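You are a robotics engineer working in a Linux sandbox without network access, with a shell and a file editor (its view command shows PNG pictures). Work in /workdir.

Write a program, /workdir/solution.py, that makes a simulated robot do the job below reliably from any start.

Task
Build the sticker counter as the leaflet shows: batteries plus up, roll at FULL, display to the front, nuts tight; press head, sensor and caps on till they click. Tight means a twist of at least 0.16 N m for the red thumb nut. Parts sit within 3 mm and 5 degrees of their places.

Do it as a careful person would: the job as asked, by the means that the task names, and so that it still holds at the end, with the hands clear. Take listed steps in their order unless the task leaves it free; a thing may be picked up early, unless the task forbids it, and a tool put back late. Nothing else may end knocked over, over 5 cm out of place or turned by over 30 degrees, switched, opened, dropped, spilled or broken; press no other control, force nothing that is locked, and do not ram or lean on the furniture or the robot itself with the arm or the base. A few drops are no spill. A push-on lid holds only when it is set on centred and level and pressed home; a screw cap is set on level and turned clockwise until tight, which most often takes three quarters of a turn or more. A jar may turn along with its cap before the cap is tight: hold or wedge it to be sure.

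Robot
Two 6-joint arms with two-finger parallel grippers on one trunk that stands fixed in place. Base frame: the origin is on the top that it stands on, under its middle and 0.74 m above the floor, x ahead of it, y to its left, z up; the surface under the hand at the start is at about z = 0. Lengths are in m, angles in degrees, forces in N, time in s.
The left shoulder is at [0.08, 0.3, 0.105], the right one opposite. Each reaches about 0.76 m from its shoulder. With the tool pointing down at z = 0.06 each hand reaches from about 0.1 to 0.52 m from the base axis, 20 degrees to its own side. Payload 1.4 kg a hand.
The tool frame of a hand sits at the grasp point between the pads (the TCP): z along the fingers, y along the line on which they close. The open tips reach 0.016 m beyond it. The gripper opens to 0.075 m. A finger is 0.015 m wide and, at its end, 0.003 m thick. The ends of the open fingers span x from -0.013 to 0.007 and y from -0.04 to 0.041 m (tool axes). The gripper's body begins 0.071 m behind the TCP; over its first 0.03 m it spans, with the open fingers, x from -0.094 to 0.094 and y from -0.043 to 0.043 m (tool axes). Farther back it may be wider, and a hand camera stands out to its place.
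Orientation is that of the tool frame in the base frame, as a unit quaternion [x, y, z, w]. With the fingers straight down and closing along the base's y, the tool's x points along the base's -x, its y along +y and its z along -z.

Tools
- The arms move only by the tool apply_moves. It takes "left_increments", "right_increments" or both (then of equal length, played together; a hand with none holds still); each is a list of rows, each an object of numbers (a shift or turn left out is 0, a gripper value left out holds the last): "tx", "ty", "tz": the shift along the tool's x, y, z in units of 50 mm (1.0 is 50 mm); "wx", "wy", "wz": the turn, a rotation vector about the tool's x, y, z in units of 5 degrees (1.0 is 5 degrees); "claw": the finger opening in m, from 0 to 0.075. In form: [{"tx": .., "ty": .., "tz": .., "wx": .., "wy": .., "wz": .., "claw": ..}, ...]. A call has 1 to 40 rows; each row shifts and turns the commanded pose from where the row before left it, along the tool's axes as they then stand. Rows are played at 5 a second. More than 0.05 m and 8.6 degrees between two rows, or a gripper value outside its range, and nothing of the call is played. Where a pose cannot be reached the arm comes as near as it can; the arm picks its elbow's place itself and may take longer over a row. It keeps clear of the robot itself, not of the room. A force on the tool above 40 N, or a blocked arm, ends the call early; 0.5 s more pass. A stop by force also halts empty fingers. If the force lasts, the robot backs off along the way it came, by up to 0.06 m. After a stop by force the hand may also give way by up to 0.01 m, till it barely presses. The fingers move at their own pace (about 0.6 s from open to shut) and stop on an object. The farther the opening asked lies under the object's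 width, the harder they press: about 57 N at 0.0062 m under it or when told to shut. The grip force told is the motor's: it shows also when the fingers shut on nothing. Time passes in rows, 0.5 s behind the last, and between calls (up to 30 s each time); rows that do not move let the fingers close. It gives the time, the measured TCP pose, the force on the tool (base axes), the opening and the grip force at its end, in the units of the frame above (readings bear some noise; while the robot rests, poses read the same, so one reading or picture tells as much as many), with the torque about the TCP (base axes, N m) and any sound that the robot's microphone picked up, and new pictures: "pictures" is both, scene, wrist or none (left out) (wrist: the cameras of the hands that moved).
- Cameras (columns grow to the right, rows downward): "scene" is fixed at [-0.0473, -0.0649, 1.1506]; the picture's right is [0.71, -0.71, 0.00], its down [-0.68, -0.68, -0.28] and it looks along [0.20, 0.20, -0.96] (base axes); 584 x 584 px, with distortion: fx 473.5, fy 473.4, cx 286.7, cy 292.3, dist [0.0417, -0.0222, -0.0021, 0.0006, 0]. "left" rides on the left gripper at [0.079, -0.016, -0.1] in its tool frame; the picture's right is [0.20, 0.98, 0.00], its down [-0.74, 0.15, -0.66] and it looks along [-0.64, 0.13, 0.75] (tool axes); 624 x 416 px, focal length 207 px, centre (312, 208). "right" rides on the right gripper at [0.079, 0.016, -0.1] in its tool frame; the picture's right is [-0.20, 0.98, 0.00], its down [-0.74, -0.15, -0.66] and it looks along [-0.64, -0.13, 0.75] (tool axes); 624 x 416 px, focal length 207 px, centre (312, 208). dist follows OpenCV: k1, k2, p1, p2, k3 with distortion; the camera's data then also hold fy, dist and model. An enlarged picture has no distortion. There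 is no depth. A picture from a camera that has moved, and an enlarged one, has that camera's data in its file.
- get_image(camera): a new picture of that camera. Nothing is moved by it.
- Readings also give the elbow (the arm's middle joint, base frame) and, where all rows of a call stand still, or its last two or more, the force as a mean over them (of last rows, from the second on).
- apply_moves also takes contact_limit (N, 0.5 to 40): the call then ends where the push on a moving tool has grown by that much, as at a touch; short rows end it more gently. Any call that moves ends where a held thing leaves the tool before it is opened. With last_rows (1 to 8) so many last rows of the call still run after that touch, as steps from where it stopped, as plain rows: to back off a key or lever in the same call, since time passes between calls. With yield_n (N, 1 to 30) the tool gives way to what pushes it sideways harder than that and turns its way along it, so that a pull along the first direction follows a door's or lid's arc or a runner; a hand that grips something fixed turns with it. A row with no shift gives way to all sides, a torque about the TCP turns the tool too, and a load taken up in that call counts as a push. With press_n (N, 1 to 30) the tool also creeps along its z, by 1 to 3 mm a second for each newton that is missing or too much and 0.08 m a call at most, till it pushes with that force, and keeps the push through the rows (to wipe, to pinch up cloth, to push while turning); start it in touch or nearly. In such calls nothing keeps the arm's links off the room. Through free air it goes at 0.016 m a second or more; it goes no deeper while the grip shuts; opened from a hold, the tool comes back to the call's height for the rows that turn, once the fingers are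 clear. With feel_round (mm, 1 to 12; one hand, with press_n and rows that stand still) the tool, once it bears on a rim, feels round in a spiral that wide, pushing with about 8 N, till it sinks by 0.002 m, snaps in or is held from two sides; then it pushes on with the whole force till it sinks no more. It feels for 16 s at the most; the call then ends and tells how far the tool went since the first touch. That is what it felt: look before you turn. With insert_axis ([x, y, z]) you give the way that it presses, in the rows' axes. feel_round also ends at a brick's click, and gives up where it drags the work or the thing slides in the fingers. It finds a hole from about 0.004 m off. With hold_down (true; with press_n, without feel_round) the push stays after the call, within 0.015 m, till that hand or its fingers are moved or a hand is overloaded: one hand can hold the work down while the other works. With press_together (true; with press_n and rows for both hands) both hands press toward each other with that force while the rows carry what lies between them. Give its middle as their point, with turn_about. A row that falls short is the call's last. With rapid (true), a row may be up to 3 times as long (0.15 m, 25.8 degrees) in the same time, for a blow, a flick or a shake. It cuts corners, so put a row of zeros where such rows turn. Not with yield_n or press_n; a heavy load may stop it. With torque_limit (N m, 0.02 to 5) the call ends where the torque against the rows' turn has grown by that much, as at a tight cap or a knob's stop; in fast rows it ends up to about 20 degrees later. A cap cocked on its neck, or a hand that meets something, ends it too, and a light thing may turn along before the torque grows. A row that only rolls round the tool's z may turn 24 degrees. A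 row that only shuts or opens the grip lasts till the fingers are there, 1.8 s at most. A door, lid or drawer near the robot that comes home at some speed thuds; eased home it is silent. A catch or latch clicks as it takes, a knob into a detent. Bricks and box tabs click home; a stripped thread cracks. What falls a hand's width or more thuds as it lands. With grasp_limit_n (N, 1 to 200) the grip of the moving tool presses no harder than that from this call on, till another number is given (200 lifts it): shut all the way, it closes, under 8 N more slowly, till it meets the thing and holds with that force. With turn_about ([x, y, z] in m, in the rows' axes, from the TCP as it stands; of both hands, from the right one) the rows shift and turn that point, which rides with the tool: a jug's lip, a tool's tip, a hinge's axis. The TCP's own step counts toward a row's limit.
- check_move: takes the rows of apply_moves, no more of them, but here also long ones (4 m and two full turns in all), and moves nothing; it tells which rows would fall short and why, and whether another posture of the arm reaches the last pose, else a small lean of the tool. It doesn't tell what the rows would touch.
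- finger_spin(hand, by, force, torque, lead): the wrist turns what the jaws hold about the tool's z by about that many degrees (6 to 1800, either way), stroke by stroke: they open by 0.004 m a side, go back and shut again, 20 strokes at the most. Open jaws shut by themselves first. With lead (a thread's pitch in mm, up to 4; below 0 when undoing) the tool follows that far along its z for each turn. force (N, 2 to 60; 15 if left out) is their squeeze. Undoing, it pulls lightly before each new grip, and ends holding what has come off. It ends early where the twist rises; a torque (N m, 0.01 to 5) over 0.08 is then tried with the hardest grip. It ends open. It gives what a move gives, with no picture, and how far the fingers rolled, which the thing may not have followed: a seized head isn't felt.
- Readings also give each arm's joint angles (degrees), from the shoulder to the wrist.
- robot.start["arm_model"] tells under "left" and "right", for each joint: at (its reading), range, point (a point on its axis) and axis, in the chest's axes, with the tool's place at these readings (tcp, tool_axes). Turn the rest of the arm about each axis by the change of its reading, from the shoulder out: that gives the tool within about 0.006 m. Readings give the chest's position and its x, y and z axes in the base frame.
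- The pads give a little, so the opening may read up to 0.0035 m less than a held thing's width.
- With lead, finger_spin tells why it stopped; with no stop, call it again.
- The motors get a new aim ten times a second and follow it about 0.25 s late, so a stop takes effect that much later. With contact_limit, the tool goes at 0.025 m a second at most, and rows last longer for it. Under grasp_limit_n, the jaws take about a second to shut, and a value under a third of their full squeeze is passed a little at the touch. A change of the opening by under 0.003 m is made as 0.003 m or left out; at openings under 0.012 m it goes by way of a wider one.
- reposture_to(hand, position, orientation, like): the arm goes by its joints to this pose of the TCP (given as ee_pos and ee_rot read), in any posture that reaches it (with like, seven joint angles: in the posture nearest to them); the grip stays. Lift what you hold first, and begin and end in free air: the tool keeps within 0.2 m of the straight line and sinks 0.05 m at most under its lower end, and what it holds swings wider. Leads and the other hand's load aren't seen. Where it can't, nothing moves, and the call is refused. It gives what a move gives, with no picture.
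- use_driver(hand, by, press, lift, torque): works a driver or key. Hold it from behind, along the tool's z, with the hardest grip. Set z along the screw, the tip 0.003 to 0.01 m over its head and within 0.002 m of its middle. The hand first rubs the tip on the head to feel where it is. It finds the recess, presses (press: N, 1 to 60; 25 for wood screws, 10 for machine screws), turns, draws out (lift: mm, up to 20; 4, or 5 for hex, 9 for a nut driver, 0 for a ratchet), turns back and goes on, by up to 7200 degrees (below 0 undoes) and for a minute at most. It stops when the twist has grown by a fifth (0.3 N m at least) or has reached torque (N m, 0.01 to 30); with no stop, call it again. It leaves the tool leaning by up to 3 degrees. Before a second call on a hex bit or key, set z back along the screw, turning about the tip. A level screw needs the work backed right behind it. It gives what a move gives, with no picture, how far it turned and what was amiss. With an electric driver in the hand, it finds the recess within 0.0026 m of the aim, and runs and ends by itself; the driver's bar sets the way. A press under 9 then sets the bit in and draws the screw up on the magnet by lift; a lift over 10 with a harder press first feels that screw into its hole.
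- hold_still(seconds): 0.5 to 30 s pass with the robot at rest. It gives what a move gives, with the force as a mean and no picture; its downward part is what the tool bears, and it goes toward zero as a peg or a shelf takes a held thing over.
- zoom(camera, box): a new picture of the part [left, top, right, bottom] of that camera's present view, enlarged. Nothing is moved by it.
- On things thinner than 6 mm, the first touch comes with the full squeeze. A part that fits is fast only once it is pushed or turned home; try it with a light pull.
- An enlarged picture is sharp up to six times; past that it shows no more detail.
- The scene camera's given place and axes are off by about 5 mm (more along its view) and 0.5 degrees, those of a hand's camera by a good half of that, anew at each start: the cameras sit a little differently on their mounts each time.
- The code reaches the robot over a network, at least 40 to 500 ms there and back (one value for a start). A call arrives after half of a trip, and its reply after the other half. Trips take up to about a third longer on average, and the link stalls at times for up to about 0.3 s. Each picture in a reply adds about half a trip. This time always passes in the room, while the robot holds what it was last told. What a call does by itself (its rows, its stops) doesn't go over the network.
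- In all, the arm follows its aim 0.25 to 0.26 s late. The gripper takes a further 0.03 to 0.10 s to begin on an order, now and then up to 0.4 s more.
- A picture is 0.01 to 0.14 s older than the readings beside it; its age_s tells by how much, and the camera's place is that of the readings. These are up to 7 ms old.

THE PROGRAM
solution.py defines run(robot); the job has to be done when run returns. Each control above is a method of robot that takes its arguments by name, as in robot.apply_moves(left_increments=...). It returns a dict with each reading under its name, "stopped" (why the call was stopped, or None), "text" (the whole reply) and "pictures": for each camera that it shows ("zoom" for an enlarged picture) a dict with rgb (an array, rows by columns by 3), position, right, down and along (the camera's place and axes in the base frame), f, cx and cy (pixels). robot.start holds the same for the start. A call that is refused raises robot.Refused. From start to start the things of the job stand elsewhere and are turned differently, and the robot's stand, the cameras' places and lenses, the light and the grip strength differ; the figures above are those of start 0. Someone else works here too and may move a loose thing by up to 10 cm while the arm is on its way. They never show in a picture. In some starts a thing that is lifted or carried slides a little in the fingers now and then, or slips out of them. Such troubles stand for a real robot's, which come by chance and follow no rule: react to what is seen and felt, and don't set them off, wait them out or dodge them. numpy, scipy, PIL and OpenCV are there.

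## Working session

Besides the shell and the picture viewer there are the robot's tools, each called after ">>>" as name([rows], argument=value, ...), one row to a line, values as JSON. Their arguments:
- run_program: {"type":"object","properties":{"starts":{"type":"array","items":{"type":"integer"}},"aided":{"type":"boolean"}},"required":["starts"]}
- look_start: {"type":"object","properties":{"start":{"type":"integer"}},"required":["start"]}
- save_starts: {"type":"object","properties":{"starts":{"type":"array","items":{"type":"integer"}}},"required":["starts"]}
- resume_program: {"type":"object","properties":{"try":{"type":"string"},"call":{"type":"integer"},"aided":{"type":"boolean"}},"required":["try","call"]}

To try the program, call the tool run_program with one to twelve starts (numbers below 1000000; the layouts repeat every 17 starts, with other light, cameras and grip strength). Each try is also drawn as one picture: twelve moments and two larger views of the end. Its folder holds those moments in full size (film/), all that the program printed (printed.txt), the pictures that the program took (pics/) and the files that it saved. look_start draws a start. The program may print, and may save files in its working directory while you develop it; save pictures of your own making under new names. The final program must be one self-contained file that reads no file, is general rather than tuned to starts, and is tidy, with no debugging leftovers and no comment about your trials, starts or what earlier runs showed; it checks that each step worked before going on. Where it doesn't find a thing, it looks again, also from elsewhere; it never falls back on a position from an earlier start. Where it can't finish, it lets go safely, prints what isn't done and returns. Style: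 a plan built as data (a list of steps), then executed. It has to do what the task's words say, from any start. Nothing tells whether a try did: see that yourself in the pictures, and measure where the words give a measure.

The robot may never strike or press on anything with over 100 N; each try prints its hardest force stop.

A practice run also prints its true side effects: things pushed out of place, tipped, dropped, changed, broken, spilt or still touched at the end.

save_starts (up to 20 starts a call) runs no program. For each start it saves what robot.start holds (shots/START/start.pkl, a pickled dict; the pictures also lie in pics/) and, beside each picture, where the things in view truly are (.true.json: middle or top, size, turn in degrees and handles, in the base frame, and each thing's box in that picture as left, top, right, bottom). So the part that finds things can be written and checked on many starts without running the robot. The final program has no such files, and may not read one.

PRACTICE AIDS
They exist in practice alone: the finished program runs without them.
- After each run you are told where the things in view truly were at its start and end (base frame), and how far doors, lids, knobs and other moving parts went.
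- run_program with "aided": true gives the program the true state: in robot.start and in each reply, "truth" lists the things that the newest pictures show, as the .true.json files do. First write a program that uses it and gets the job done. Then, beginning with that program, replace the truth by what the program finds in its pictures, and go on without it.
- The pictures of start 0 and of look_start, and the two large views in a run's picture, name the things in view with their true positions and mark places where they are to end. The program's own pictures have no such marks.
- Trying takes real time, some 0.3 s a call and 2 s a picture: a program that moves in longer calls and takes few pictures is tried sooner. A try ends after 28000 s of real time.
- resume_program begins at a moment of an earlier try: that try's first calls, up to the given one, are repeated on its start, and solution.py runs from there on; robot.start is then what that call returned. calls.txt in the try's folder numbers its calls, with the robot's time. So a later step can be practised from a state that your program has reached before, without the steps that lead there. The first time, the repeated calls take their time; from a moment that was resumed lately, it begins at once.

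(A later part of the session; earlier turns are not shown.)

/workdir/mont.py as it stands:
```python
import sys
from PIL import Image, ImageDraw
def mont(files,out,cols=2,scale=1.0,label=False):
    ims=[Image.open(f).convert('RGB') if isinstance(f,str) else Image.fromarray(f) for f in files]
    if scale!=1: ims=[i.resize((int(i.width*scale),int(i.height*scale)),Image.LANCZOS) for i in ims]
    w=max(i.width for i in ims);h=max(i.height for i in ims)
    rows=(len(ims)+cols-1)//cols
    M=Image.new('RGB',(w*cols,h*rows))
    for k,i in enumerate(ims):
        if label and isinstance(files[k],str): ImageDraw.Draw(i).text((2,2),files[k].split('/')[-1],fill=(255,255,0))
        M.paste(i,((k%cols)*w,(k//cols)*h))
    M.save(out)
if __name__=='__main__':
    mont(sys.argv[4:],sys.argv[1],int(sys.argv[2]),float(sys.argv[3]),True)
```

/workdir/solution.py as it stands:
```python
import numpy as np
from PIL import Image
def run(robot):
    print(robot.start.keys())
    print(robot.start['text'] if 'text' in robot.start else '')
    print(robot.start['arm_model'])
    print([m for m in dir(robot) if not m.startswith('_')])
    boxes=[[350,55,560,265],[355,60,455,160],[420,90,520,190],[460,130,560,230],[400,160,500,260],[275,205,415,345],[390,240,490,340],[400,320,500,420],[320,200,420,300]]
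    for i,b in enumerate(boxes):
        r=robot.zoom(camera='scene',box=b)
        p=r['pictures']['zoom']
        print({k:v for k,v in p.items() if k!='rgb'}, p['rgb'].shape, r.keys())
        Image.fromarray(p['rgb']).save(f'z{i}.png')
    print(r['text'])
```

```bash
cd /workdir; cat > kin.py <<'EOF'
import numpy as np
from scipy.spatial.transform import Rotation as Rot
SIDE={'left':1,'right':-1}
def rot(v): return Rot.from_rotvec(v).as_matrix()
def tool_rot(yaw,lean):
    """yaw: heading of the hand (deg), lean: fingers lean forward (deg)"""
    return rot([0,0,np.radians(yaw)])@rot([0,np.radians(180-lean),0])
def ik(hand,p,R):
    w=p-0.1663*R[:,2]-0.044*R[:,0]-np.array([0.06,0.3*SIDE[hand],0.105])
    q1=np.arctan2(w[1],w[0])
    A=rot([0,0,-q1])@R
    z=A[:,2]
    q5=np.arcsin(np.clip(z[1],-1,1));phi=np.arctan2(-z[2],z[0])
    r=np.hypot(w[0],w[1])-0.02-0.074*np.cos(phi);h=w[2]+0.074*np.sin(phi)
    d=np.hypot(r,h);L1,L2=0.264,np.hypot(.245,.06)
    if d>L1+L2-1e-4 or d<0.03: return None
    q2=np.arctan2(r,h)-np.arccos((L1*L1+d*d-L2*L2)/(2*L1*d))
    q3=np.pi-np.arccos((L1*L1+L2*L2-d*d)/(2*L1*L2))+np.arctan2(.06,.245)
    q4=phi+np.pi/2-q2-q3
    B=(rot([0,phi,0])@rot([0,0,q5])@rot([0,np.pi/2,0])).T@A
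    q6=np.arctan2(B[1,0],B[0,0])
    return np.degrees([q1,q2,q3,q4,q5,q6])
LO=np.array([-148,-88,2,-88,-88,-118]);HI=np.array([148,118,175,88,88,118])
if __name__=='__main__':
    import pickle
    np.set_printoptions(precision=2,suppress=True,linewidth=150)
    st=pickle.load(open('shots/8/start.pkl','rb'))
    for h in SIDE: print(ik(h,np.array(st[h+'_ee_pos']),Rot.from_quat(st[h+'_ee_rot']).as_matrix()),st[h+'_joint angles'])
    for yaw in (0,45,90):
      for lean in (-10,0,10,15,20,25,30,40):
        s=''
        for z in (0.01,0.04,0.08,0.11,0.14,0.17,0.2):
            ok=[]
            for r in np.arange(0.05,0.8,0.005):
                q=ik('left',np.array([0.06+r,0.3,z]),tool_rot(yaw,lean))
                if q is not None and (q>LO+2).all() and (q<HI-2).all() and q[2]>35: ok.append(r)
            s+=f' z{z}: '+(f'{ok[0]:.2f}-{ok[-1]:.3f}' if ok else 'none      ')
        print(yaw,lean,s)
EOF
python3 kin.py
```

```text
[-0.22 24.82 72.52 82.2  -0.23 -0.57] [0.2, 24.9, 0.0, 72.4, 82.3, 89.8, 0.5]
[-58.97   1.17 101.98  76.47  -0.49 -58.63] [-59.0, 1.2, 0.0, 102.0, 76.5, 90.5, -58.6]
0 -10  z0.01: 0.05-0.410 z0.04: 0.05-0.390 z0.08: 0.05-0.350 z0.11: 0.07-0.305 z0.14: none       z0.17: none       z0.2: none      
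0 0  z0.01: 0.05-0.460 z0.04: 0.05-0.450 z0.08: 0.05-0.420 z0.11: 0.06-0.390 z0.14: 0.10-0.345 z0.17: 0.20-0.250 z0.2: none      
0 10  z0.01: 0.05-0.500 z0.04: 0.05-0.490 z0.08: 0.05-0.475 z0.11: 0.05-0.460 z0.14: 0.08-0.430 z0.17: 0.12-0.395 z0.2: 0.18-0.325
0 15  z0.01: 0.05-0.520 z0.04: 0.05-0.510 z0.08: 0.05-0.495 z0.11: 0.05-0.480 z0.14: 0.07-0.460 z0.17: 0.10-0.435 z0.2: 0.14-0.390
0 20  z0.01: 0.05-0.545 z0.04: 0.05-0.535 z0.08: 0.05-0.520 z0.11: 0.05-0.500 z0.14: 0.07-0.485 z0.17: 0.09-0.465 z0.2: 0.12-0.435
0 25  z0.01: 0.05-0.565 z0.04: 0.05-0.555 z0.08: 0.05-0.540 z0.11: 0.05-0.525 z0.14: 0.06-0.510 z0.17: 0.08-0.485 z0.2: 0.10-0.465
0 30  z0.01: 0.07-0.590 z0.04: 0.05-0.580 z0.08: 0.05-0.565 z0.11: 0.05-0.550 z0.14: 0.06-0.530 z0.17: 0.07-0.510 z0.2: 0.09-0.490
0 40  z0.01: 0.11-0.630 z0.04: 0.09-0.625 z0.08: 0.07-0.610 z0.11: 0.07-0.595 z0.14: 0.07-0.580 z0.17: 0.07-0.565 z0.2: 0.07-0.540
45 -10  z0.01: 0.05-0.440 z0.04: 0.05-0.420 z0.08: 0.05-0.380 z0.11: 0.07-0.340 z0.14: 0.15-0.265 z0.17: none       z0.2: none      
45 0  z0.01: 0.05-0.470 z0.04: 0.05-0.460 z0.08: 0.05-0.435 z0.11: 0.07-0.405 z0.14: 0.11-0.360 z0.17: 0.21-0.260 z0.2: none      
45 10  z0.01: 0.05-0.500 z0.04: 0.05-0.490 z0.08: 0.05-0.475 z0.11: 0.06-0.455 z0.14: 0.09-0.425 z0.17: 0.14-0.375 z0.2: none      
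45 15  z0.01: 0.05-0.515 z0.04: 0.05-0.505 z0.08: 0.05-0.490 z0.11: 0.07-0.475 z0.14: 0.09-0.450 z0.17: 0.13-0.410 z0.2: 0.19-0.350
45 20  z0.01: 0.05-0.530 z0.04: 0.05-0.520 z0.08: 0.06-0.505 z0.11: 0.07-0.490 z0.14: 0.09-0.470 z0.17: 0.12-0.440 z0.2: 0.17-0.395
45 25  z0.01: 0.05-0.545 z0.04: 0.05-0.535 z0.08: 0.07-0.520 z0.11: 0.08-0.505 z0.14: 0.10-0.485 z0.17: 0.12-0.465 z0.2: 0.16-0.430
45 30  z0.01: 0.06-0.565 z0.04: 0.07-0.555 z0.08: 0.08-0.535 z0.11: 0.09-0.520 z0.14: 0.10-0.505 z0.17: 0.12-0.485 z0.2: 0.15-0.460
45 40  z0.01: 0.08-0.595 z0.04: 0.08-0.585 z0.08: 0.10-0.570 z0.11: 0.11-0.555 z0.14: 0.12-0.540 z0.17: 0.14-0.520 z0.2: 0.16-0.495
90 -10  z0.01: 0.05-0.500 z0.04: 0.05-0.490 z0.08: 0.05-0.460 z0.11: 0.09-0.430 z0.14: 0.14-0.385 z0.17: 0.26-0.270 z0.2: none      
90 0  z0.01: 0.05-0.500 z0.04: 0.05-0.490 z0.08: 0.06-0.465 z0.11: 0.09-0.435 z0.14: 0.14-0.390 z0.17: 0.24-0.290 z0.2: none      
90 10  z0.01: 0.05-0.500 z0.04: 0.05-0.490 z0.08: 0.07-0.465 z0.11: 0.10-0.430 z0.14: 0.14-0.385 z0.17: none       z0.2: none      
90 15  z0.01: 0.05-0.500 z0.04: 0.05-0.490 z0.08: 0.07-0.460 z0.11: 0.11-0.430 z0.14: 0.16-0.380 z0.17: none       z0.2: none      
90 20  z0.01: 0.05-0.500 z0.04: 0.06-0.490 z0.08: 0.09-0.460 z0.11: 0.12-0.425 z0.14: 0.17-0.370 z0.17: none       z0.2: none      
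90 25  z0.01: 0.07-0.500 z0.04: 0.07-0.485 z0.08: 0.10-0.455 z0.11: 0.13-0.420 z0.14: 0.19-0.360 z0.17: none       z0.2: none      
90 30  z0.01: 0.11-0.500 z0.04: 0.11-0.480 z0.08: 0.11-0.450 z0.11: 0.15-0.410 z0.14: 0.22-0.345 z0.17: none       z0.2: none      
90 40  z0.01: 0.20-0.490 z0.04: 0.20-0.470 z0.08: 0.20-0.430 z0.11: 0.20-0.380 z0.14: none       z0.17: none       z0.2: none      
```

```bash
cd /workdir; cat > exp_head.py <<'EOF'
import pickle
np.set_printoptions(precision=4,suppress=True,linewidth=170)
class X:
    def __init__(s,robot):
        s.r=robot; s.last=dict(robot.start); s.cmd={h:s.pose(h) for h in SIDE}; s.log=[]
    def pose(s,h): return np.array(s.last[h+'_ee_pos']),Rot.from_quat(s.last[h+'_ee_rot']).as_matrix()
    def go(s,h,p,R=None,step=0.03,claw=None,still=0,tag='',**kw):
        p0,R0=s.cmd[h]; R=R0 if R is None else R; p=np.array(p,float)
        w=Rot.from_matrix(R0.T@R).as_rotvec()
        n=max(1,int(np.ceil(max(np.linalg.norm(p-p0)/step,np.degrees(np.linalg.norm(w))/8))))
        rows=[];Rk=R0
        for k in range(n):
            t=Rk.T@(p-p0)/n/0.05; a=np.degrees(w)/n/5
            rows.append(dict(tx=t[0],ty=t[1],tz=t[2],wx=a[0],wy=a[1],wz=a[2])); Rk=Rk@rot(w/n)
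        rows=[{k:float(v) for k,v in r.items()} for r in rows]+[{'tx':0.0} for _ in range(still)]
        if claw is not None: rows[0]['claw']=claw
        r=s.r.apply_moves(**{h+'_increments':rows},**kw)
        s.last.update(r); s.cmd[h]=(p,R)
        pm,Rm=s.pose(h)
        print(tag,h,'t',r['t'],'cmd',p,'err mm',np.round((pm-p)*1000,1),'deg',np.round(np.degrees(Rot.from_matrix(Rm@R.T).as_rotvec()),2),'F',r[h+'_ft_force'],'w',r[h+'_width'],r['stopped'])
        return r
    def snap(s,cam,box=None,tag=''):
        r=s.r.zoom(camera=cam,box=box) if box else s.r.get_image(camera=cam)
        p=list(r['pictures'].values())[0]
        s.log.append(dict(tag=tag,cam=cam,box=box,pic=p,read={k:v for k,v in s.last.items() if k not in('pictures','truth')}))
        return r
    def save(s): pickle.dump(s.log,open('log.pkl','wb'))
EOF
cat > e1.py <<'EOF'
def run(robot):
    x=X(robot); h='left'
    p,R=x.cmd[h]
    for i in range(3): r=x.go(h,p,tag='zero')
    print(r['text'])
    p=np.array([0.34,0.3,0.15]); R=tool_rot(0,20)
    x.go(h,p,R,tag='big')
    for i in range(2): x.go(h,p,tag='zero')
    for ax in range(3):
        for d in [1]*8+[-1]*10:
            p=p+np.eye(3)[ax]*0.001*d
            x.go(h,p,tag='ax%d %d'%(ax,d))
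    for (pp,yaw,lean) in [((0.36,0.14,0.15),-30,15),((0.33,0.2,0.14),-20,5),((0.30,0.08,0.13),-45,20),((0.36,0.04,0.14),-40,25),((0.30,0.14,0.17),-10,25)]:
        x.go(h,pp,tool_rot(yaw,lean),still=2,tag='view')
        r=x.snap(h,tag='view')
        x.snap(h,[180,20,480,220],tag='view')
    print(r['text'])
    x.snap('scene')
    x.save()
EOF
(sed '/^if __name__/,$d' kin.py; cat exp_head.py e1.py) > solution.py
```

```text
(no output)
```

>>> run_program(starts=[0])

```text
start 0: the program ran to its end; ended at 64 s after 76 calls; force stops 0; side effects: none; picture: runs/003_start0/film.png
truly, at the start (base frame, m): sticker counter base middle [0.335, 0.12, 0.05], turned -90.0 degrees; brass thrust bush middle [0.496, 0.342, 0.006], turned 122.0 degrees; orange reel platter middle [0.211, 0.354, 0.018], turned 152.0 degrees; clear top flange middle [0.143, -0.033, 0.008], turned -82.0 degrees; brass thrust bush middle [0.125, 0.504, 0.006], turned -61.0 degrees; orange reel platter middle [0.162, 0.14, 0.018], turned 57.0 degrees; clear top flange middle [0.422, -0.355, 0.008], turned 110.0 degrees; full sticker roll middle [0.414, 0.369, 0.017], turned 142.0 degrees; empty card core middle [0.313, 0.314, 0.017], turned -179.0 degrees; white guide roller middle [0.49, -0.158, 0.018], turned 141.0 degrees; white guide roller middle [0.398, -0.116, 0.018], turned 159.0 degrees; white guide roller middle [0.474, 0.012, 0.018], turned -135.0 degrees; green battery middle [0.334, -0.259, 0.025], turned -14.0 degrees; green battery middle [0.497, -0.091, 0.025], turned 116.0 degrees; red thumb nut middle [0.449, 0.221, 0.007], turned -154.0 degrees; red thumb nut middle [0.46, 0.141, 0.007], turned 175.0 degrees
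truly, at the end (base frame, m): sticker counter base middle [0.335, 0.12, 0.05], turned -90.0 degrees; brass thrust bush middle [0.496, 0.342, 0.006], turned 122.0 degrees; orange reel platter middle [0.211, 0.354, 0.018], turned 152.0 degrees; clear top flange middle [0.143, -0.033, 0.008], turned -82.0 degrees; orange reel platter middle [0.162, 0.14, 0.018], turned 57.0 degrees; clear top flange middle [0.422, -0.355, 0.008], turned 110.0 degrees; full sticker roll middle [0.414, 0.369, 0.017], turned 142.0 degrees; empty card core middle [0.313, 0.314, 0.017], turned -179.0 degrees; white guide roller middle [0.49, -0.158, 0.018], turned 141.0 degrees; white guide roller middle [0.398, -0.116, 0.018], turned 159.0 degrees; white guide roller middle [0.474, 0.012, 0.018], turned -135.0 degrees; green battery middle [0.334, -0.259, 0.025], turned -14.0 degrees; green battery middle [0.497, -0.091, 0.025], turned 116.0 degrees; red thumb nut middle [0.449, 0.221, 0.007], turned -154.0 degrees; red thumb nut middle [0.46, 0.141, 0.007], turned 175.0 degrees; black pin cap middle [0.435, -0.066, 0.006], turned -133.0 degrees
deg [-0.05 -0.15 -0.36] F [-1.7, 0.3, -0.4] w 0.075 None
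ax2 1 left t 39.7 cmd [0.338 0.298 0.154] err mm [ 1.5  0.  -0.8] deg [-0.07 -0.17 -0.25] F [-0.5, 0.7, -1.1] w 0.075 None
ax2 1 left t 40.6 cmd [0.338 0.298 0.155] err mm [ 1.  -0.4 -1.4] deg [-0.05 -0.15 -0.36] F [-0.2, 0.2, -0.6] w 0.075 None
ax2 1 left t 41.4 cmd [0.338 0.298 0.156] err mm [ 1.2 -0.3 -0.5] deg [-0.05 -0.17 -0.36] F [-1.2, 0.0, -0.8] w 0.075 None
ax2 1 left t 42.3 cmd [0.338 0.298 0.157] err mm [ 0.7 -0.7 -1. ] deg [-0.15 -0.04 -0.49] F [-0.8, 0.6, -0.3] w 0.075 None
ax2 1 left t 43.1 cmd [0.338 0.298 0.158] err mm [ 0.9 -0.3 -1.6] deg [-0.05 -0.04 -0.36] F [-1.0, 0.8, -0.2] w 0.075 None
ax2 -1 left t 44.0 cmd [0.338 0.298 0.157] err mm [ 0.9 -0.3 -0.5] deg [-0.05 -0.04 -0.36] F [-0.3, -0.4, -0.4] w 0.075 None
ax2 -1 left t 44.8 cmd [0.338 0.298 0.156] err mm [ 0.1 -0.6 -0.4] deg [-0.05 -0.04 -0.36] F [0.9, -0.2, 0.0] w 0.075 None
ax2 -1 left t 45.6 cmd [0.338 0.298 0.155] err mm [ 0.  -0.5  0.5] deg [-0.05  0.08 -0.36] F [-0.1, -0.5, 0.9] w 0.075 None
ax2 -1 left t 46.5 cmd [0.338 0.298 0.154] err mm [-1.  -0.4 -0.2] deg [-0.05  0.3  -0.36] F [0.5, 0.0, 0.9] w 0.075 None
ax2 -1 left t 47.3 cmd [0.338 0.298 0.153] err mm [-1.7 -0.7 -0.8] deg [-0.15  0.42 -0.49] F [1.2, 0.6, -0.1] w 0.075 None
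ax2 -1 left t 48.2 cmd [0.338 0.298 0.152] err mm [-1.  -0.8  0.3] deg [-0.05  0.3  -0.36] F [1.1, 0.0, 0.2] w 0.075 None
ax2 -1 left t 49.0 cmd [0.338 0.298 0.151] err mm [-0.7 -1.2  0.5] deg [-0.15  0.19 -0.49] F [-0.4, 1.1, 0.2] w 0.075 None
ax2 -1 left t 49.9 cmd [0.338 0.298 0.15 ] err mm [-0.8 -1.   0.7] deg [-0.05  0.3  -0.36] F [-0.1, -0.7, 0.2] w 0.075 None
ax2 -1 left t 50.7 cmd [0.338 0.298 0.149] err mm [-1.1 -0.7 -0.4] deg [-0.05  0.3  -0.36] F [0.4, -0.3, 0.4] w 0.075 None
ax2 -1 left t 51.5 cmd [0.338 0.298 0.148] err mm [-1.4 -0.7 -0.7] deg [-0.05  0.42 -0.36] F [1.7, 0.5, -0.1] w 0.075 None
view left t 53.8 cmd [0.36 0.14 0.15] err mm [-2.5  0.2  0.4] deg [ 0.02 -0.24  0.07] F [-0.3, 0.9, -0.6] w 0.075 None
view left t 55.9 cmd [0.33 0.2  0.14] err mm [-0.4 -0.6 -0.3] deg [-0.18 -0.09 -0.06] F [-1.3, 0.4, -0.7] w 0.075 None
view left t 58.3 cmd [0.3  0.08 0.13] err mm [-1.  -1.1  1.3] deg [0.35 0.42 0.03] F [-0.8, 0.9, 0.0] w 0.075 None
view left t 60.4 cmd [0.36 0.04 0.14] err mm [ 0.5 -0.8 -0.6] deg [-0.05  0.29 -0.41] F [-0.7, 0.7, -0.6] w 0.075 None
view left t 62.9 cmd [0.3  0.14 0.17] err mm [ 0.7 -3.2 -1.6] deg [-0.16  0.07 -0.38] F [0.2, -1.4, 1.4] w 0.075 None
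taken
```

```bash
cd /workdir; d=$(ls -d runs/* | tail -1); cat $d/printed.txt | cut -c1-200; ls $d/pics | grep png
```

```text
zero left t 1.4 cmd [0.398  0.2973 0.1354] err mm [ 0.  -0.2  0.1] deg [0. 0. 0.] F [-1.0, -0.4, 0.1] w 0.075 None
zero left t 2.2 cmd [0.398  0.2973 0.1354] err mm [ 0.  -0.2  0. ] deg [0. 0. 0.] F [0.1, 0.9, -0.4] w 0.075 None
zero left t 3.0 cmd [0.398  0.2973 0.1354] err mm [ 0.  -0.2  0. ] deg [0. 0. 0.] F [0.1, 0.3, -0.6] w 0.075 None
t: 3.0
left_ee_pos: [0.398, 0.2971, 0.1354]
left_ee_rot: [-0.002, 1.0, -0.003, 0.001]
left_ft_force: [0.1, 0.3, -0.6]
left_mean force: [-0.13, 0.0, -0.09]
left_moment: [0.0, 0.01, 0.01]
left_width: 0.075
left_grip_force: 0.1
left_joint angles: [0.3, 25.0, 0.0, 71.6, 83.3, 89.7, 0.5]
left_elbow: [0.191, 0.299, 0.3441]
right_ee_pos: [0.3985, -0.2974, 0.1308]
right_ee_rot: [0.001, 1.0, 0.003, 0.001]
right_ft_force: [-0.5, -0.4, -0.1]
right_mean force: [0.08, 0.06, 0.18]
right_moment: [0.02, 0.02, 0.02]
right_width: 0.075
right_grip_force: 0.1
right_joint angles: [0.2, 24.8, 0.0, 72.9, 82.2, 89.7, 0.4]
right_elbow: [0.191, -0.2988, 0.3451]
left joints allow a turn about the tool's z of: [120.0, -120.0]
chest position: [-0.0001, 0.0, 0.105]
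chest axes: [[1.0, 0.0, 0.0], [0.0, 1.0, 0.0], [0.0, 0.0, 1.0]]
big left t 4.3 cmd [0.34 0.3  0.15] err mm [-0.3 -0.6 -0.3] deg [ 0.02  0.19 -0.11] F [1.0, 0.3, -0.2] w 0.075 None
zero left t 5.1 cmd [0.34 0.3  0.15] err mm [-0.8 -1.1 -0.5] deg [ 0.02  0.19 -0.11] F [0.8, -0.3, 0.5] w 0.075 None
zero left t 6.0 cmd [0.34 0.3  0.15] err mm [-0.8 -1.1 -0.5] deg [ 0.02  0.19 -0.11] F [1.0, 1.0, 1.3] w 0.075 None
ax0 1 left t 6.8 cmd [0.341 0.3   0.15 ] err mm [-1.6 -0.3 -0.6] deg [ 0.02  0.19 -0.11] F [0.1, 0.4, -0.1] w 0.075 None
ax0 1 left t 7.6 cmd [0.342 0.3   0.15 ] err mm [-0.8 -0.7  0. ] deg [ 0.02  0.08 -0.11] F [-1.1, -0.7, 0.2] w 0.075 None
ax0 1 left t 8.5 cmd [0.343 0.3   0.15 ] err mm [-1.7 -0.9 -0.2] deg [-0.05  0.19 -0.36] F [-0.9, 0.1, -0.2] w 0.075 None
ax0 1 left t 9.3 cmd [0.344 0.3   0.15 ] err mm [-2.1 -0.5 -0.7] deg [ 0.04  0.3  -0.23] F [-1.1, 0.1, -0.7] w 0.075 None
ax0 1 left t 10.2 cmd [0.345 0.3   0.15 ] err mm [-1.4 -0.8  0.2] deg [-0.05  0.19 -0.36] F [-1.2, -0.6, -0.8] w 0.075 None
ax0 1 left t 11.0 cmd [0.346 0.3   0.15 ] err mm [-1.  -0.3 -0.1] deg [ 0.04  0.19 -0.23] F [-2.1, -0.1, -0.5] w 0.075 None
ax0 1 left t 11.9 cmd [0.347 0.3   0.15 ] err mm [-1.5 -0.3  0.3] deg [ 0.04  0.08 -0.23] F [-1.2, 0.2, -1.1] w 0.075 None
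ax0 1 left t 12.7 cmd [0.348 0.3   0.15 ] err mm [-1.3 -0.7  0.7] deg [ 0.04  0.08 -0.23] F [-0.6, 0.6, 0.5] w 0.075 None
ax0 -1 left t 13.6 cmd [0.347 0.3   0.15 ] err mm [-1.7 -0.9 -0.7] deg [ 0.06  0.3  -0.34] F [0.0, 0.0, -0.9] w 0.075 None
ax0 -1 left t 14.4 cmd [0.346 0.3   0.15 ] err mm [-0.8 -1.1 -0.2] deg [-0.05  0.19 -0.36] F [0.4, 0.5, -0.2] w 0.075 None
ax0 -1 left t 15.2 cmd [0.345 0.3   0.15 ] err mm [-0.7 -0.1 -0.3] deg [ 0.04  0.19 -0.23] F [0.2, -0.2, 0.3] w 0.075 None
ax0 -1 left t 16.1 cmd [0.344 0.3   0.15 ] err mm [-0.4 -0.7 -1. ] deg [ 0.04  0.3  -0.23] F [1.4, 0.4, 0.2] w 0.075 None
ax0 -1 left t 16.9 cmd [0.343 0.3   0.15 ] err mm [ 0.4 -0.9 -0.2] deg [-0.05  0.19 -0.36] F [0.8, -0.6, 0.8] w 0.075 None
ax0 -1 left t 17.8 cmd [0.342 0.3   0.15 ] err mm [ 0.3 -0.6 -0.6] deg [ 0.04  0.19 -0.23] F [1.0, -0.3, 0.1] w 0.075 None
ax0 -1 left t 18.6 cmd [0.341 0.3   0.15 ] err mm [ 0.1 -0.1 -0.8] deg [ 0.04  0.19 -0.23] F [0.5, -0.3, 0.9] w 0.075 None
ax0 -1 left t 19.4 cmd [0.34 0.3  0.15] err mm [ 1.  -0.5 -0.3] deg [ 0.04  0.08 -0.23] F [0.5, 0.2, -0.3] w 0.075 None
ax0 -1 left t 20.3 cmd [0.339 0.3   0.15 ] err mm [ 1.3 -0.4 -0.4] deg [ 0.04  0.08 -0.23] F [0.6, 0.1, -0.5] w 0.075 None
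ax0 -1 left t 21.1 cmd [0.338 0.3   0.15 ] err mm [ 1.8 -0.2  0.8] deg [ 0.02 -0.15 -0.11] F [-0.1, -0.9, -0.5] w 0.075 None
ax1 1 left t 22.0 cmd [0.338 0.301 0.15 ] err mm [1.8 0.5 0.7] deg [ 0.09 -0.15  0.13] F [-0.5, 0.1, -0.7] w 0.075 None
ax1 1 left t 22.8 cmd [0.338 0.302 0.15 ] err mm [1.9 0.4 0.5] deg [ 0.09 -0.15  0.13] F [0.0, -0.5, 0.4] w 0.075 None
ax1 1 left t 23.7 cmd [0.338 0.303 0.15 ] err mm [1.8 0.4 0.6] deg [ 0.09 -0.15  0.13] F [0.4, -1.0, 1.2] w 0.075 None
ax1 1 left t 24.5 cmd [0.338 0.304 0.15 ] err mm [1.7 0.4 0.7] deg [ 0.21 -0.15  0.15] F [0.0, -0.4, 0.1] w 0.075 None
ax1 1 left t 25.4 cmd [0.338 0.305 0.15 ] err mm [1.3 0.4 0.6] deg [ 0.21 -0.15  0.15] F [0.1, -1.4, -0.3] w 0.075 None
ax1 1 left t 26.2 cmd [0.338 0.306 0.15 ] err mm [ 0.6 -0.4 -0.1] deg [0.21 0.08 0.15] F [0.2, -0.6, -0.9] w 0.075 None
ax1 1 left t 27.1 cmd [0.338 0.307 0.15 ] err mm [ 0.6 -0.9 -0.5] deg [0.21 0.08 0.15] F [0.7, -0.7, 0.4] w 0.075 None
ax1 1 left t 27.9 cmd [0.338 0.308 0.15 ] err mm [ 0.2 -0.4 -0.4] deg [0.21 0.08 0.15] F [0.1, 0.9, 1.0] w 0.075 None
ax1 -1 left t 28.7 cmd [0.338 0.307 0.15 ] err mm [ 0.2 -0.2 -0.1] deg [0.11 0.08 0.02] F [0.2, 0.2, 0.6] w 0.075 None
ax1 -1 left t 29.6 cmd [0.338 0.306 0.15 ] err mm [ 0.3  0.8 -0.1] deg [0.11 0.08 0.02] F [-0.6, 0.0, -0.3] w 0.075 None
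ax1 -1 left t 30.4 cmd [0.338 0.305 0.15 ] err mm [0.3 1.8 0. ] deg [0.23 0.08 0.04] F [-0.9, 0.3, -0.8] w 0.075 None
ax1 -1 left t 31.3 cmd [0.338 0.304 0.15 ] err mm [ 0.5  0.8 -0.2] deg [ 0.15 -0.04 -0.21] F [-0.3, 0.4, 0.3] w 0.075 None
ax1 -1 left t 32.1 cmd [0.338 0.303 0.15 ] err mm [ 0.5  0.5 -0.1] deg [ 0.06  0.08 -0.34] F [-0.3, -0.4, 0.5] w 0.075 None
ax1 -1 left t 33.0 cmd [0.338 0.302 0.15 ] err mm [0.5 0.6 0. ] deg [ 0.06  0.08 -0.34] F [1.0, -0.5, -1.4] w 0.075 None
ax1 -1 left t 33.8 cmd [0.338 0.301 0.15 ] err mm [ 0.6  0.3 -0.2] deg [ 0.06  0.08 -0.34] F [-1.9, 0.1, -0.3] w 0.075 None
ax1 -1 left t 34.7 cmd [0.338 0.3   0.15 ] err mm [ 0.5 -0.1 -0.1] deg [-0.03  0.08 -0.47] F [0.2, 0.0, -0.1] w 0.075 None
ax1 -1 left t 35.5 cmd [0.338 0.299 0.15 ] err mm [ 0.7 -0.5 -0.1] deg [-0.03  0.08 -0.47] F [0.1, 0.9, -0.3] w 0.075 None
ax1 -1 left t 36.4 cmd [0.338 0.298 0.15 ] err mm [ 0.7  0.4 -0.1] deg [-0.03  0.08 -0.47] F [0.1, 0.1, -0.4] w 0.075 None
ax2 1 left t 37.2 cmd [0.338 0.298 0.151] err mm [ 1.2 -0.7 -0.3] deg [-0.03 -0.15 -0.47] F [-0.5, 0.1, -0.5] w 0.075 None
ax2 1 left t 38.0 cmd [0.338 0.298 0.152] err mm [ 1.2 -0.7 -0.8] deg [-0.03 -0.15 -0.47] F [0.2, 0.0, -0.1] w 0.075 None
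ax2 1 left t 38.9 cmd [0.338 0.298 0.153] err mm [ 1.3 -0.3 -1.4] deg [-0.05 -0.15 -0.36] F [-1.7, 0.3, -0.4] w 0.075 None
ax2 1 left t 39.7 cmd [0.338 0.298 0.154] err mm [ 1.5  0.  -0.8] deg [-0.07 -0.17 -0.25] F [-0.5, 0.7, -1.1] w 0.075 None
ax2 1 left t 40.6 cmd [0.338 0.298 0.155] err mm [ 1.  -0.4 -1.4] deg [-0.05 -0.15 -0.36] F [-0.2, 0.2, -0.6] w 0.075 None
ax2 1 left t 41.4 cmd [0.338 0.298 0.156] err mm [ 1.2 -0.3 -0.5] deg [-0.05 -0.17 -0.36] F [-1.2, 0.0, -0.8] w 0.075 None
ax2 1 left t 42.3 cmd [0.338 0.298 0.157] err mm [ 0.7 -0.7 -1. ] deg [-0.15 -0.04 -0.49] F [-0.8, 0.6, -0.3] w 0.075 None
ax2 1 left t 43.1 cmd [0.338 0.298 0.158] err mm [ 0.9 -0.3 -1.6] deg [-0.05 -0.04 -0.36] F [-1.0, 0.8, -0.2] w 0.075 None
ax2 -1 left t 44.0 cmd [0.338 0.298 0.157] err mm [ 0.9 -0.3 -0.5] deg [-0.05 -0.04 -0.36] F [-0.3, -0.4, -0.4] w 0.075 None
ax2 -1 left t 44.8 cmd [0.338 0.298 0.156] err mm [ 0.1 -0.6 -0.4] deg [-0.05 -0.04 -0.36] F [0.9, -0.2, 0.0] w 0.075 None
ax2 -1 left t 45.6 cmd [0.338 0.298 0.155] err mm [ 0.  -0.5  0.5] deg [-0.05  0.08 -0.36] F [-0.1, -0.5, 0.9] w 0.075 None
ax2 -1 left t 46.5 cmd [0.338 0.298 0.154] err mm [-1.  -0.4 -0.2] deg [-0.05  0.3  -0.36] F [0.5, 0.0, 0.9] w 0.075 None
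ax2 -1 left t 47.3 cmd [0.338 0.298 0.153] err mm [-1.7 -0.7 -0.8] deg [-0.15  0.42 -0.49] F [1.2, 0.6, -0.1] w 0.075 None
ax2 -1 left t 48.2 cmd [0.338 0.298 0.152] err mm [-1.  -0.8  0.3] deg [-0.05  0.3  -0.36] F [1.1, 0.0, 0.2] w 0.075 None
ax2 -1 left t 49.0 cmd [0.338 0.298 0.151] err mm [-0.7 -1.2  0.5] deg [-0.15  0.19 -0.49] F [-0.4, 1.1, 0.2] w 0.075 None
ax2 -1 left t 49.9 cmd [0.338 0.298 0.15 ] err mm [-0.8 -1.   0.7] deg [-0.05  0.3  -0.36] F [-0.1, -0.7, 0.2] w 0.075 None
ax2 -1 left t 50.7 cmd [0.338 0.298 0.149] err mm [-1.1 -0.7 -0.4] deg [-0.05  0.3  -0.36] F [0.4, -0.3, 0.4] w 0.075 None
ax2 -1 left t 51.5 cmd [0.338 0.298 0.148] err mm [-1.4 -0.7 -0.7] deg [-0.05  0.42 -0.36] F [1.7, 0.5, -0.1] w 0.075 None
view left t 53.8 cmd [0.36 0.14 0.15] err mm [-2.5  0.2  0.4] deg [ 0.02 -0.24  0.07] F [-0.3, 0.9, -0.6] w 0.075 None
view left t 55.9 cmd [0.33 0.2  0.14] err mm [-0.4 -0.6 -0.3] deg [-0.18 -0.09 -0.06] F [-1.3, 0.4, -0.7] w 0.075 None
view left t 58.3 cmd [0.3  0.08 0.13] err mm [-1.  -1.1  1.3] deg [0.35 0.42 0.03] F [-0.8, 0.9, 0.0] w 0.075 None
view left t 60.4 cmd [0.36 0.04 0.14] err mm [ 0.5 -0.8 -0.6] deg [-0.05  0.29 -0.41] F [-0.7, 0.7, -0.6] w 0.075 None
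view left t 62.9 cmd [0.3  0.14 0.17] err mm [ 0.7 -3.2 -1.6] deg [-0.16  0.07 -0.38] F [0.2, -1.4, 1.4] w 0.075 None
taken
000_left.png
000_right.png
000_scene.png
072_left.png
073_zoom.png
076_left.png
077_zoom.png
079_left.png
080_zoom.png
082_left.png
083_zoom.png
086_left.png
087_zoom.png
088_scene.png
```

```bash
cd /workdir; d=runs/003_start0/pics; python3 mont.py v/a.png 2 1.3 $d/072_left.png $d/073_zoom.png $d/076_left.png $d/077_zoom.png $d/079_left.png $d/080_zoom.png; cat $d/073_zoom.json $d/072_left.json; python3 -c "
from PIL import Image; print(Image.open('$d/073_zoom.png').size)"
```

```text
{"position": [0.2609, 0.1772, 0.2257], "right": [0.3195, 0.9462, -0.0509], "down": [0.5435, -0.139, 0.8278], "along": [0.7762, -0.2922, -0.5587], "f": 430.9, "cx": 274.6, "cy": 391.0, "age_s": 0.031}{"position": [0.2609, 0.1772, 0.2257], "right": [0.3195, 0.9462, -0.0509], "down": [0.5435, -0.139, 0.8278], "along": [0.7762, -0.2922, -0.5587], "f": 207.2, "cx": 312.0, "cy": 208.0, "age_s": 0.021}(624, 416)
```

View /workdir/v/a.png

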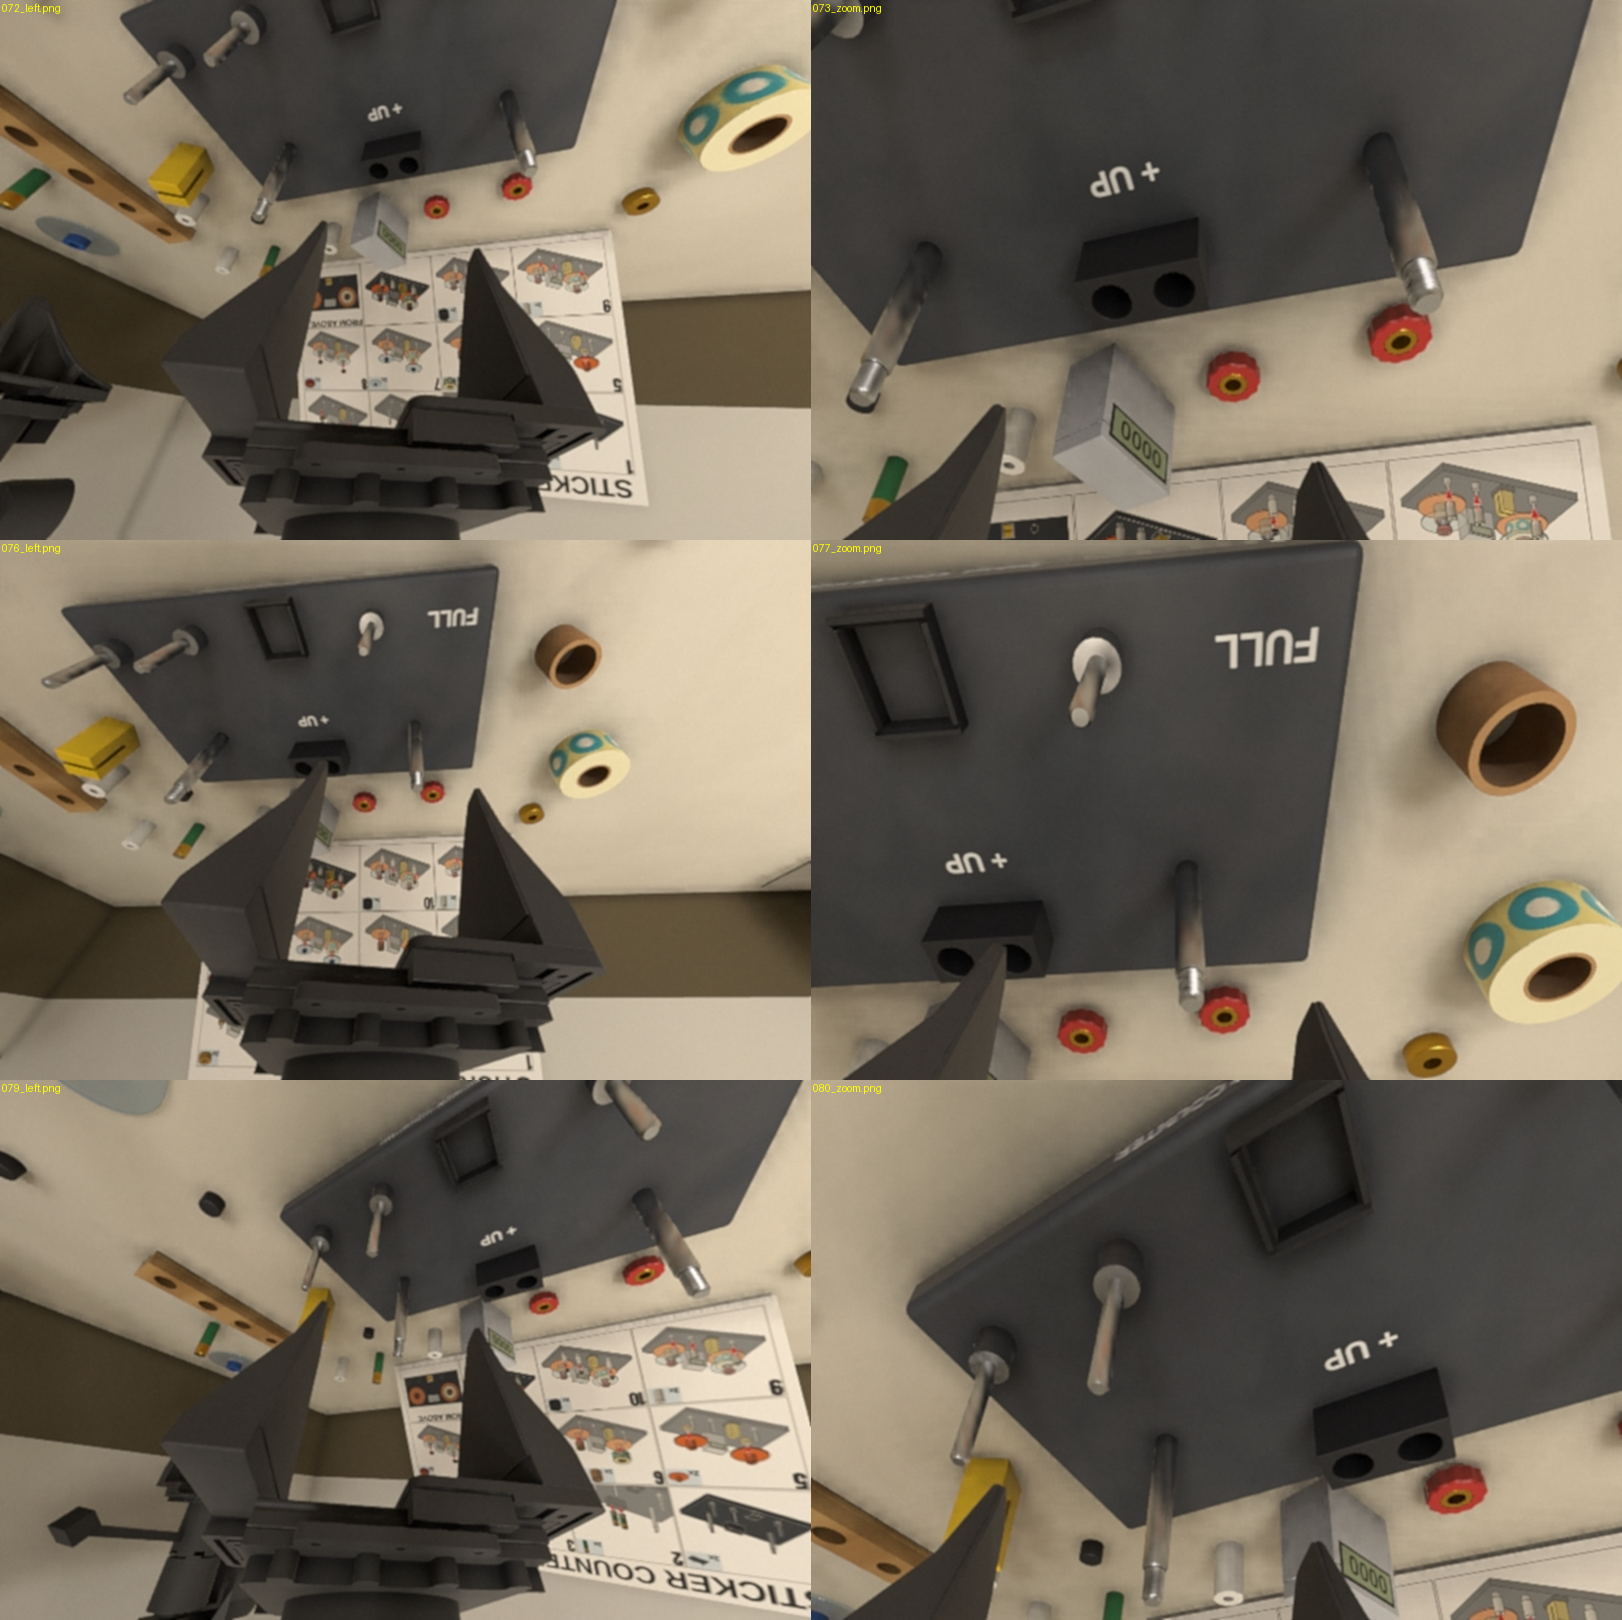

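```bash
cd /workdir; cat > e2.py <<'EOF'
def run(robot):
    x=X(robot)
    c=robot.start['pictures']['scene']
    def box(p,half):
        d=np.array(p)-c['position']; z=d@c['along']; u=c['cx']+c['f']*(d@c['right'])/z; v=c['cy']+c['f']*(d@c['down'])/z
        u=min(max(u,half),584-half);v=min(max(v,half),584-half)
        return [int(u-half),int(v-half),int(u+half),int(v+half)]
    T=robot.start['truth']
    T=T if isinstance(T,list) else T['things']
    b=[t for t in T if 'base' in t['name']][0]
    if b['yaw']>-10:
        x.snap('scene',[100,150,260,310],'grip')
        x.snap('scene',[140,180,240,280],'grip')
        for bx in ([220,270,320,370],[280,270,380,370],[60,320,160,420],[140,320,240,420],[230,340,330,440],[140,380,240,480],[290,240,390,340]): x.snap('scene',bx,'parts')
    else:
        for bx in ([160,200,260,300],[200,190,300,290],[270,170,370,270],[220,250,420,400],[225,280,325,380],[280,260,380,360],[320,240,420,340],[280,320,380,420],[300,180,400,280],[370,200,470,300]): x.snap('scene',bx,'parts')
    x.save()
EOF
(sed '/^if __name__/,$d' kin.py; cat exp_head.py e2.py) > solution.py
```

```text
(no output)
```

>>> run_program(starts=[2,8], aided=true)

```text
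start 2: the program ran to its end; ended at 1 s after 9 calls; force stops 0; side effects: none; picture: runs/004_start2/film.png
truly, at the start (base frame, m): sticker counter base middle [0.292, 0.076, 0.05], turned 0.0 degrees; brass thrust bush middle [0.099, 0.407, 0.006], turned -25.0 degrees; orange reel platter middle [0.251, 0.306, 0.018], turned 40.0 degrees; clear top flange middle [0.245, -0.338, 0.008], turned -138.0 degrees; brass thrust bush middle [0.2, 0.44, 0.006], turned 45.0 degrees; orange reel platter middle [0.376, 0.234, 0.018], turned -92.0 degrees; clear top flange middle [0.433, -0.098, 0.008], turned -179.0 degrees; full sticker roll middle [0.487, 0.432, 0.017], turned 20.0 degrees; empty card core middle [0.288, 0.468, 0.017], turned -153.0 degrees; white guide roller middle [0.563, -0.156, 0.018], turned -7.0 degrees; white guide roller middle [0.465, -0.274, 0.018], turned -41.0 degrees; white guide roller middle [0.502, -0.158, 0.018], turned -69.0 degrees; green battery middle [0.347, -0.133, 0.025], turned 88.0 degrees; green battery middle [0.488, -0.217, 0.025], turned -151.0 degrees; red thumb nut middle [0.387, 0.374, 0.007], turned 7.0 degrees; red thumb nut middle [0.484, 0.189, 0.007], turned 45.0 degrees
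truly, at the end (base frame, m): sticker counter base middle [0.292, 0.076, 0.05], turned 0.0 degrees; brass thrust bush middle [0.099, 0.407, 0.006], turned -25.0 degrees; orange reel platter middle [0.251, 0.306, 0.018], turned 40.0 degrees; clear top flange middle [0.245, -0.338, 0.008], turned -138.0 degrees; brass thrust bush middle [0.2, 0.44, 0.006], turned 45.0 degrees; orange reel platter middle [0.376, 0.234, 0.018], turned -92.0 degrees; clear top flange middle [0.433, -0.098, 0.008], turned -179.0 degrees; full sticker roll middle [0.487, 0.432, 0.017], turned 20.0 degrees; empty card core middle [0.288, 0.468, 0.017], turned -153.0 degrees; white guide roller middle [0.563, -0.156, 0.018], turned -7.0 degrees; white guide roller middle [0.465, -0.274, 0.018], turned -41.0 degrees; white guide roller middle [0.502, -0.158, 0.018], turned -69.0 degrees; green battery middle [0.347, -0.133, 0.025], turned 88.0 degrees; green battery middle [0.488, -0.217, 0.025], turned -151.0 degrees; red thumb nut middle [0.387, 0.374, 0.007], turned 7.0 degrees; red thumb nut middle [0.484, 0.189, 0.007], turned 45.0 degrees

start 8: the program ran to its end; ended at 6 s after 10 calls; force stops 0; side effects: none; picture: runs/004_start8/film.png
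truly, at the start (base frame, m): sticker counter base middle [0.353, -0.249, 0.05], turned -89.0 degrees; brass thrust bush middle [0.313, 0.007, 0.006], turned 137.0 degrees; orange reel platter middle [0.372, 0.19, 0.018], turned 16.0 degrees; clear top flange middle [0.177, -0.3, 0.008], turned -59.0 degrees; brass thrust bush middle [0.167, -0.194, 0.006], turned -91.0 degrees; orange reel platter middle [0.212, 0.091, 0.018], turned 12.0 degrees; clear top flange middle [0.387, -0.487, 0.008], turned -172.0 degrees; full sticker roll middle [0.501, 0.056, 0.017], turned 128.0 degrees; empty card core middle [0.249, -0.047, 0.017], turned -55.0 degrees; white guide roller middle [0.549, -0.594, 0.018], turned 48.0 degrees; white guide roller middle [0.09, -0.636, 0.018], turned -82.0 degrees; white guide roller middle [0.511, -0.293, 0.018], turned -138.0 degrees; green battery middle [0.451, -0.673, 0.025], turned -113.0 degrees; green battery middle [0.278, -0.462, 0.025], turned 60.0 degrees; red thumb nut middle [0.469, -0.158, 0.007], turned 171.0 degrees; red thumb nut middle [0.481, -0.227, 0.007], turned 13.0 degrees
truly, at the end (base frame, m): sticker counter base middle [0.353, -0.249, 0.05], turned -89.0 degrees; brass thrust bush middle [0.313, 0.007, 0.006], turned 137.0 degrees; orange reel platter middle [0.372, 0.19, 0.018], turned 16.0 degrees; clear top flange middle [0.177, -0.3, 0.008], turned -59.0 degrees; brass thrust bush middle [0.167, -0.194, 0.006], turned -91.0 degrees; orange reel platter middle [0.212, 0.091, 0.018], turned 12.0 degrees; clear top flange middle [0.387, -0.487, 0.008], turned -172.0 degrees; full sticker roll middle [0.501, 0.056, 0.017], turned 128.0 degrees; empty card core middle [0.249, -0.047, 0.017], turned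 -55.0 degrees; white guide roller middle [0.549, -0.594, 0.018], turned 48.0 degrees; white guide roller middle [0.09, -0.636, 0.018], turned -82.0 degrees; white guide roller middle [0.511, -0.293, 0.018], turned -138.0 degrees; green battery middle [0.451, -0.673, 0.025], turned -113.0 degrees; green battery middle [0.278, -0.462, 0.025], turned 60.0 degrees; red thumb nut middle [0.469, -0.158, 0.007], turned 171.0 degrees; red thumb nut middle [0.481, -0.227, 0.007], turned 13.0 degrees
```

```bash
cd /workdir; ls runs; d=runs/004_start2/pics; ls $d; python3 mont.py v/a.png 3 1 $d/00*_zoom.png; d=$(ls -d runs/*start8|tail -1)/pics; python3 mont.py v/b.png 3 1 $d/00[1-35-9]_zoom.png $d/010_zoom.png
```

```text
002_start0
003_start0
004_start2
004_start8
000_left.json
000_left.png
000_right.json
000_right.png
000_scene.json
000_scene.png
001_zoom.json
001_zoom.png
002_zoom.json
002_zoom.png
003_zoom.json
003_zoom.png
004_zoom.json
004_zoom.png
005_zoom.json
005_zoom.png
006_zoom.json
006_zoom.png
007_zoom.json
007_zoom.png
008_zoom.json
008_zoom.png
009_zoom.json
009_zoom.pngTraceback (most recent call last):
  File "/workdir/mont.py", line 14, in <module>
    mont(sys.argv[4:],sys.argv[1],int(sys.argv[2]),float(sys.argv[3]),True)
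    ~~~~^^^^^^^^^^^^^^^^^^^^^^^^^^^^^^^^^^^^^^^^^^^^^^^^^^^^^^^^^^^^^^^^^^^
  File "/workdir/mont.py", line 4, in mont
    ims=[Image.open(f).convert('RGB') if isinstance(f,str) else Image.fromarray(f) for f in files]
         ~~~~~~~~~~^^^
    fp = builtins.open(filename, "rb")
FileNotFoundError: [Errno 2] No such file or directory: 'runs/004_start8/pics/010_zoom.png'
```

```bash
cd /workdir; d=runs/004_start8/pics; python3 mont.py v/b.png 3 1 $(ls $d/*_zoom.png | sed 4d)
```

```text
(no output)
```

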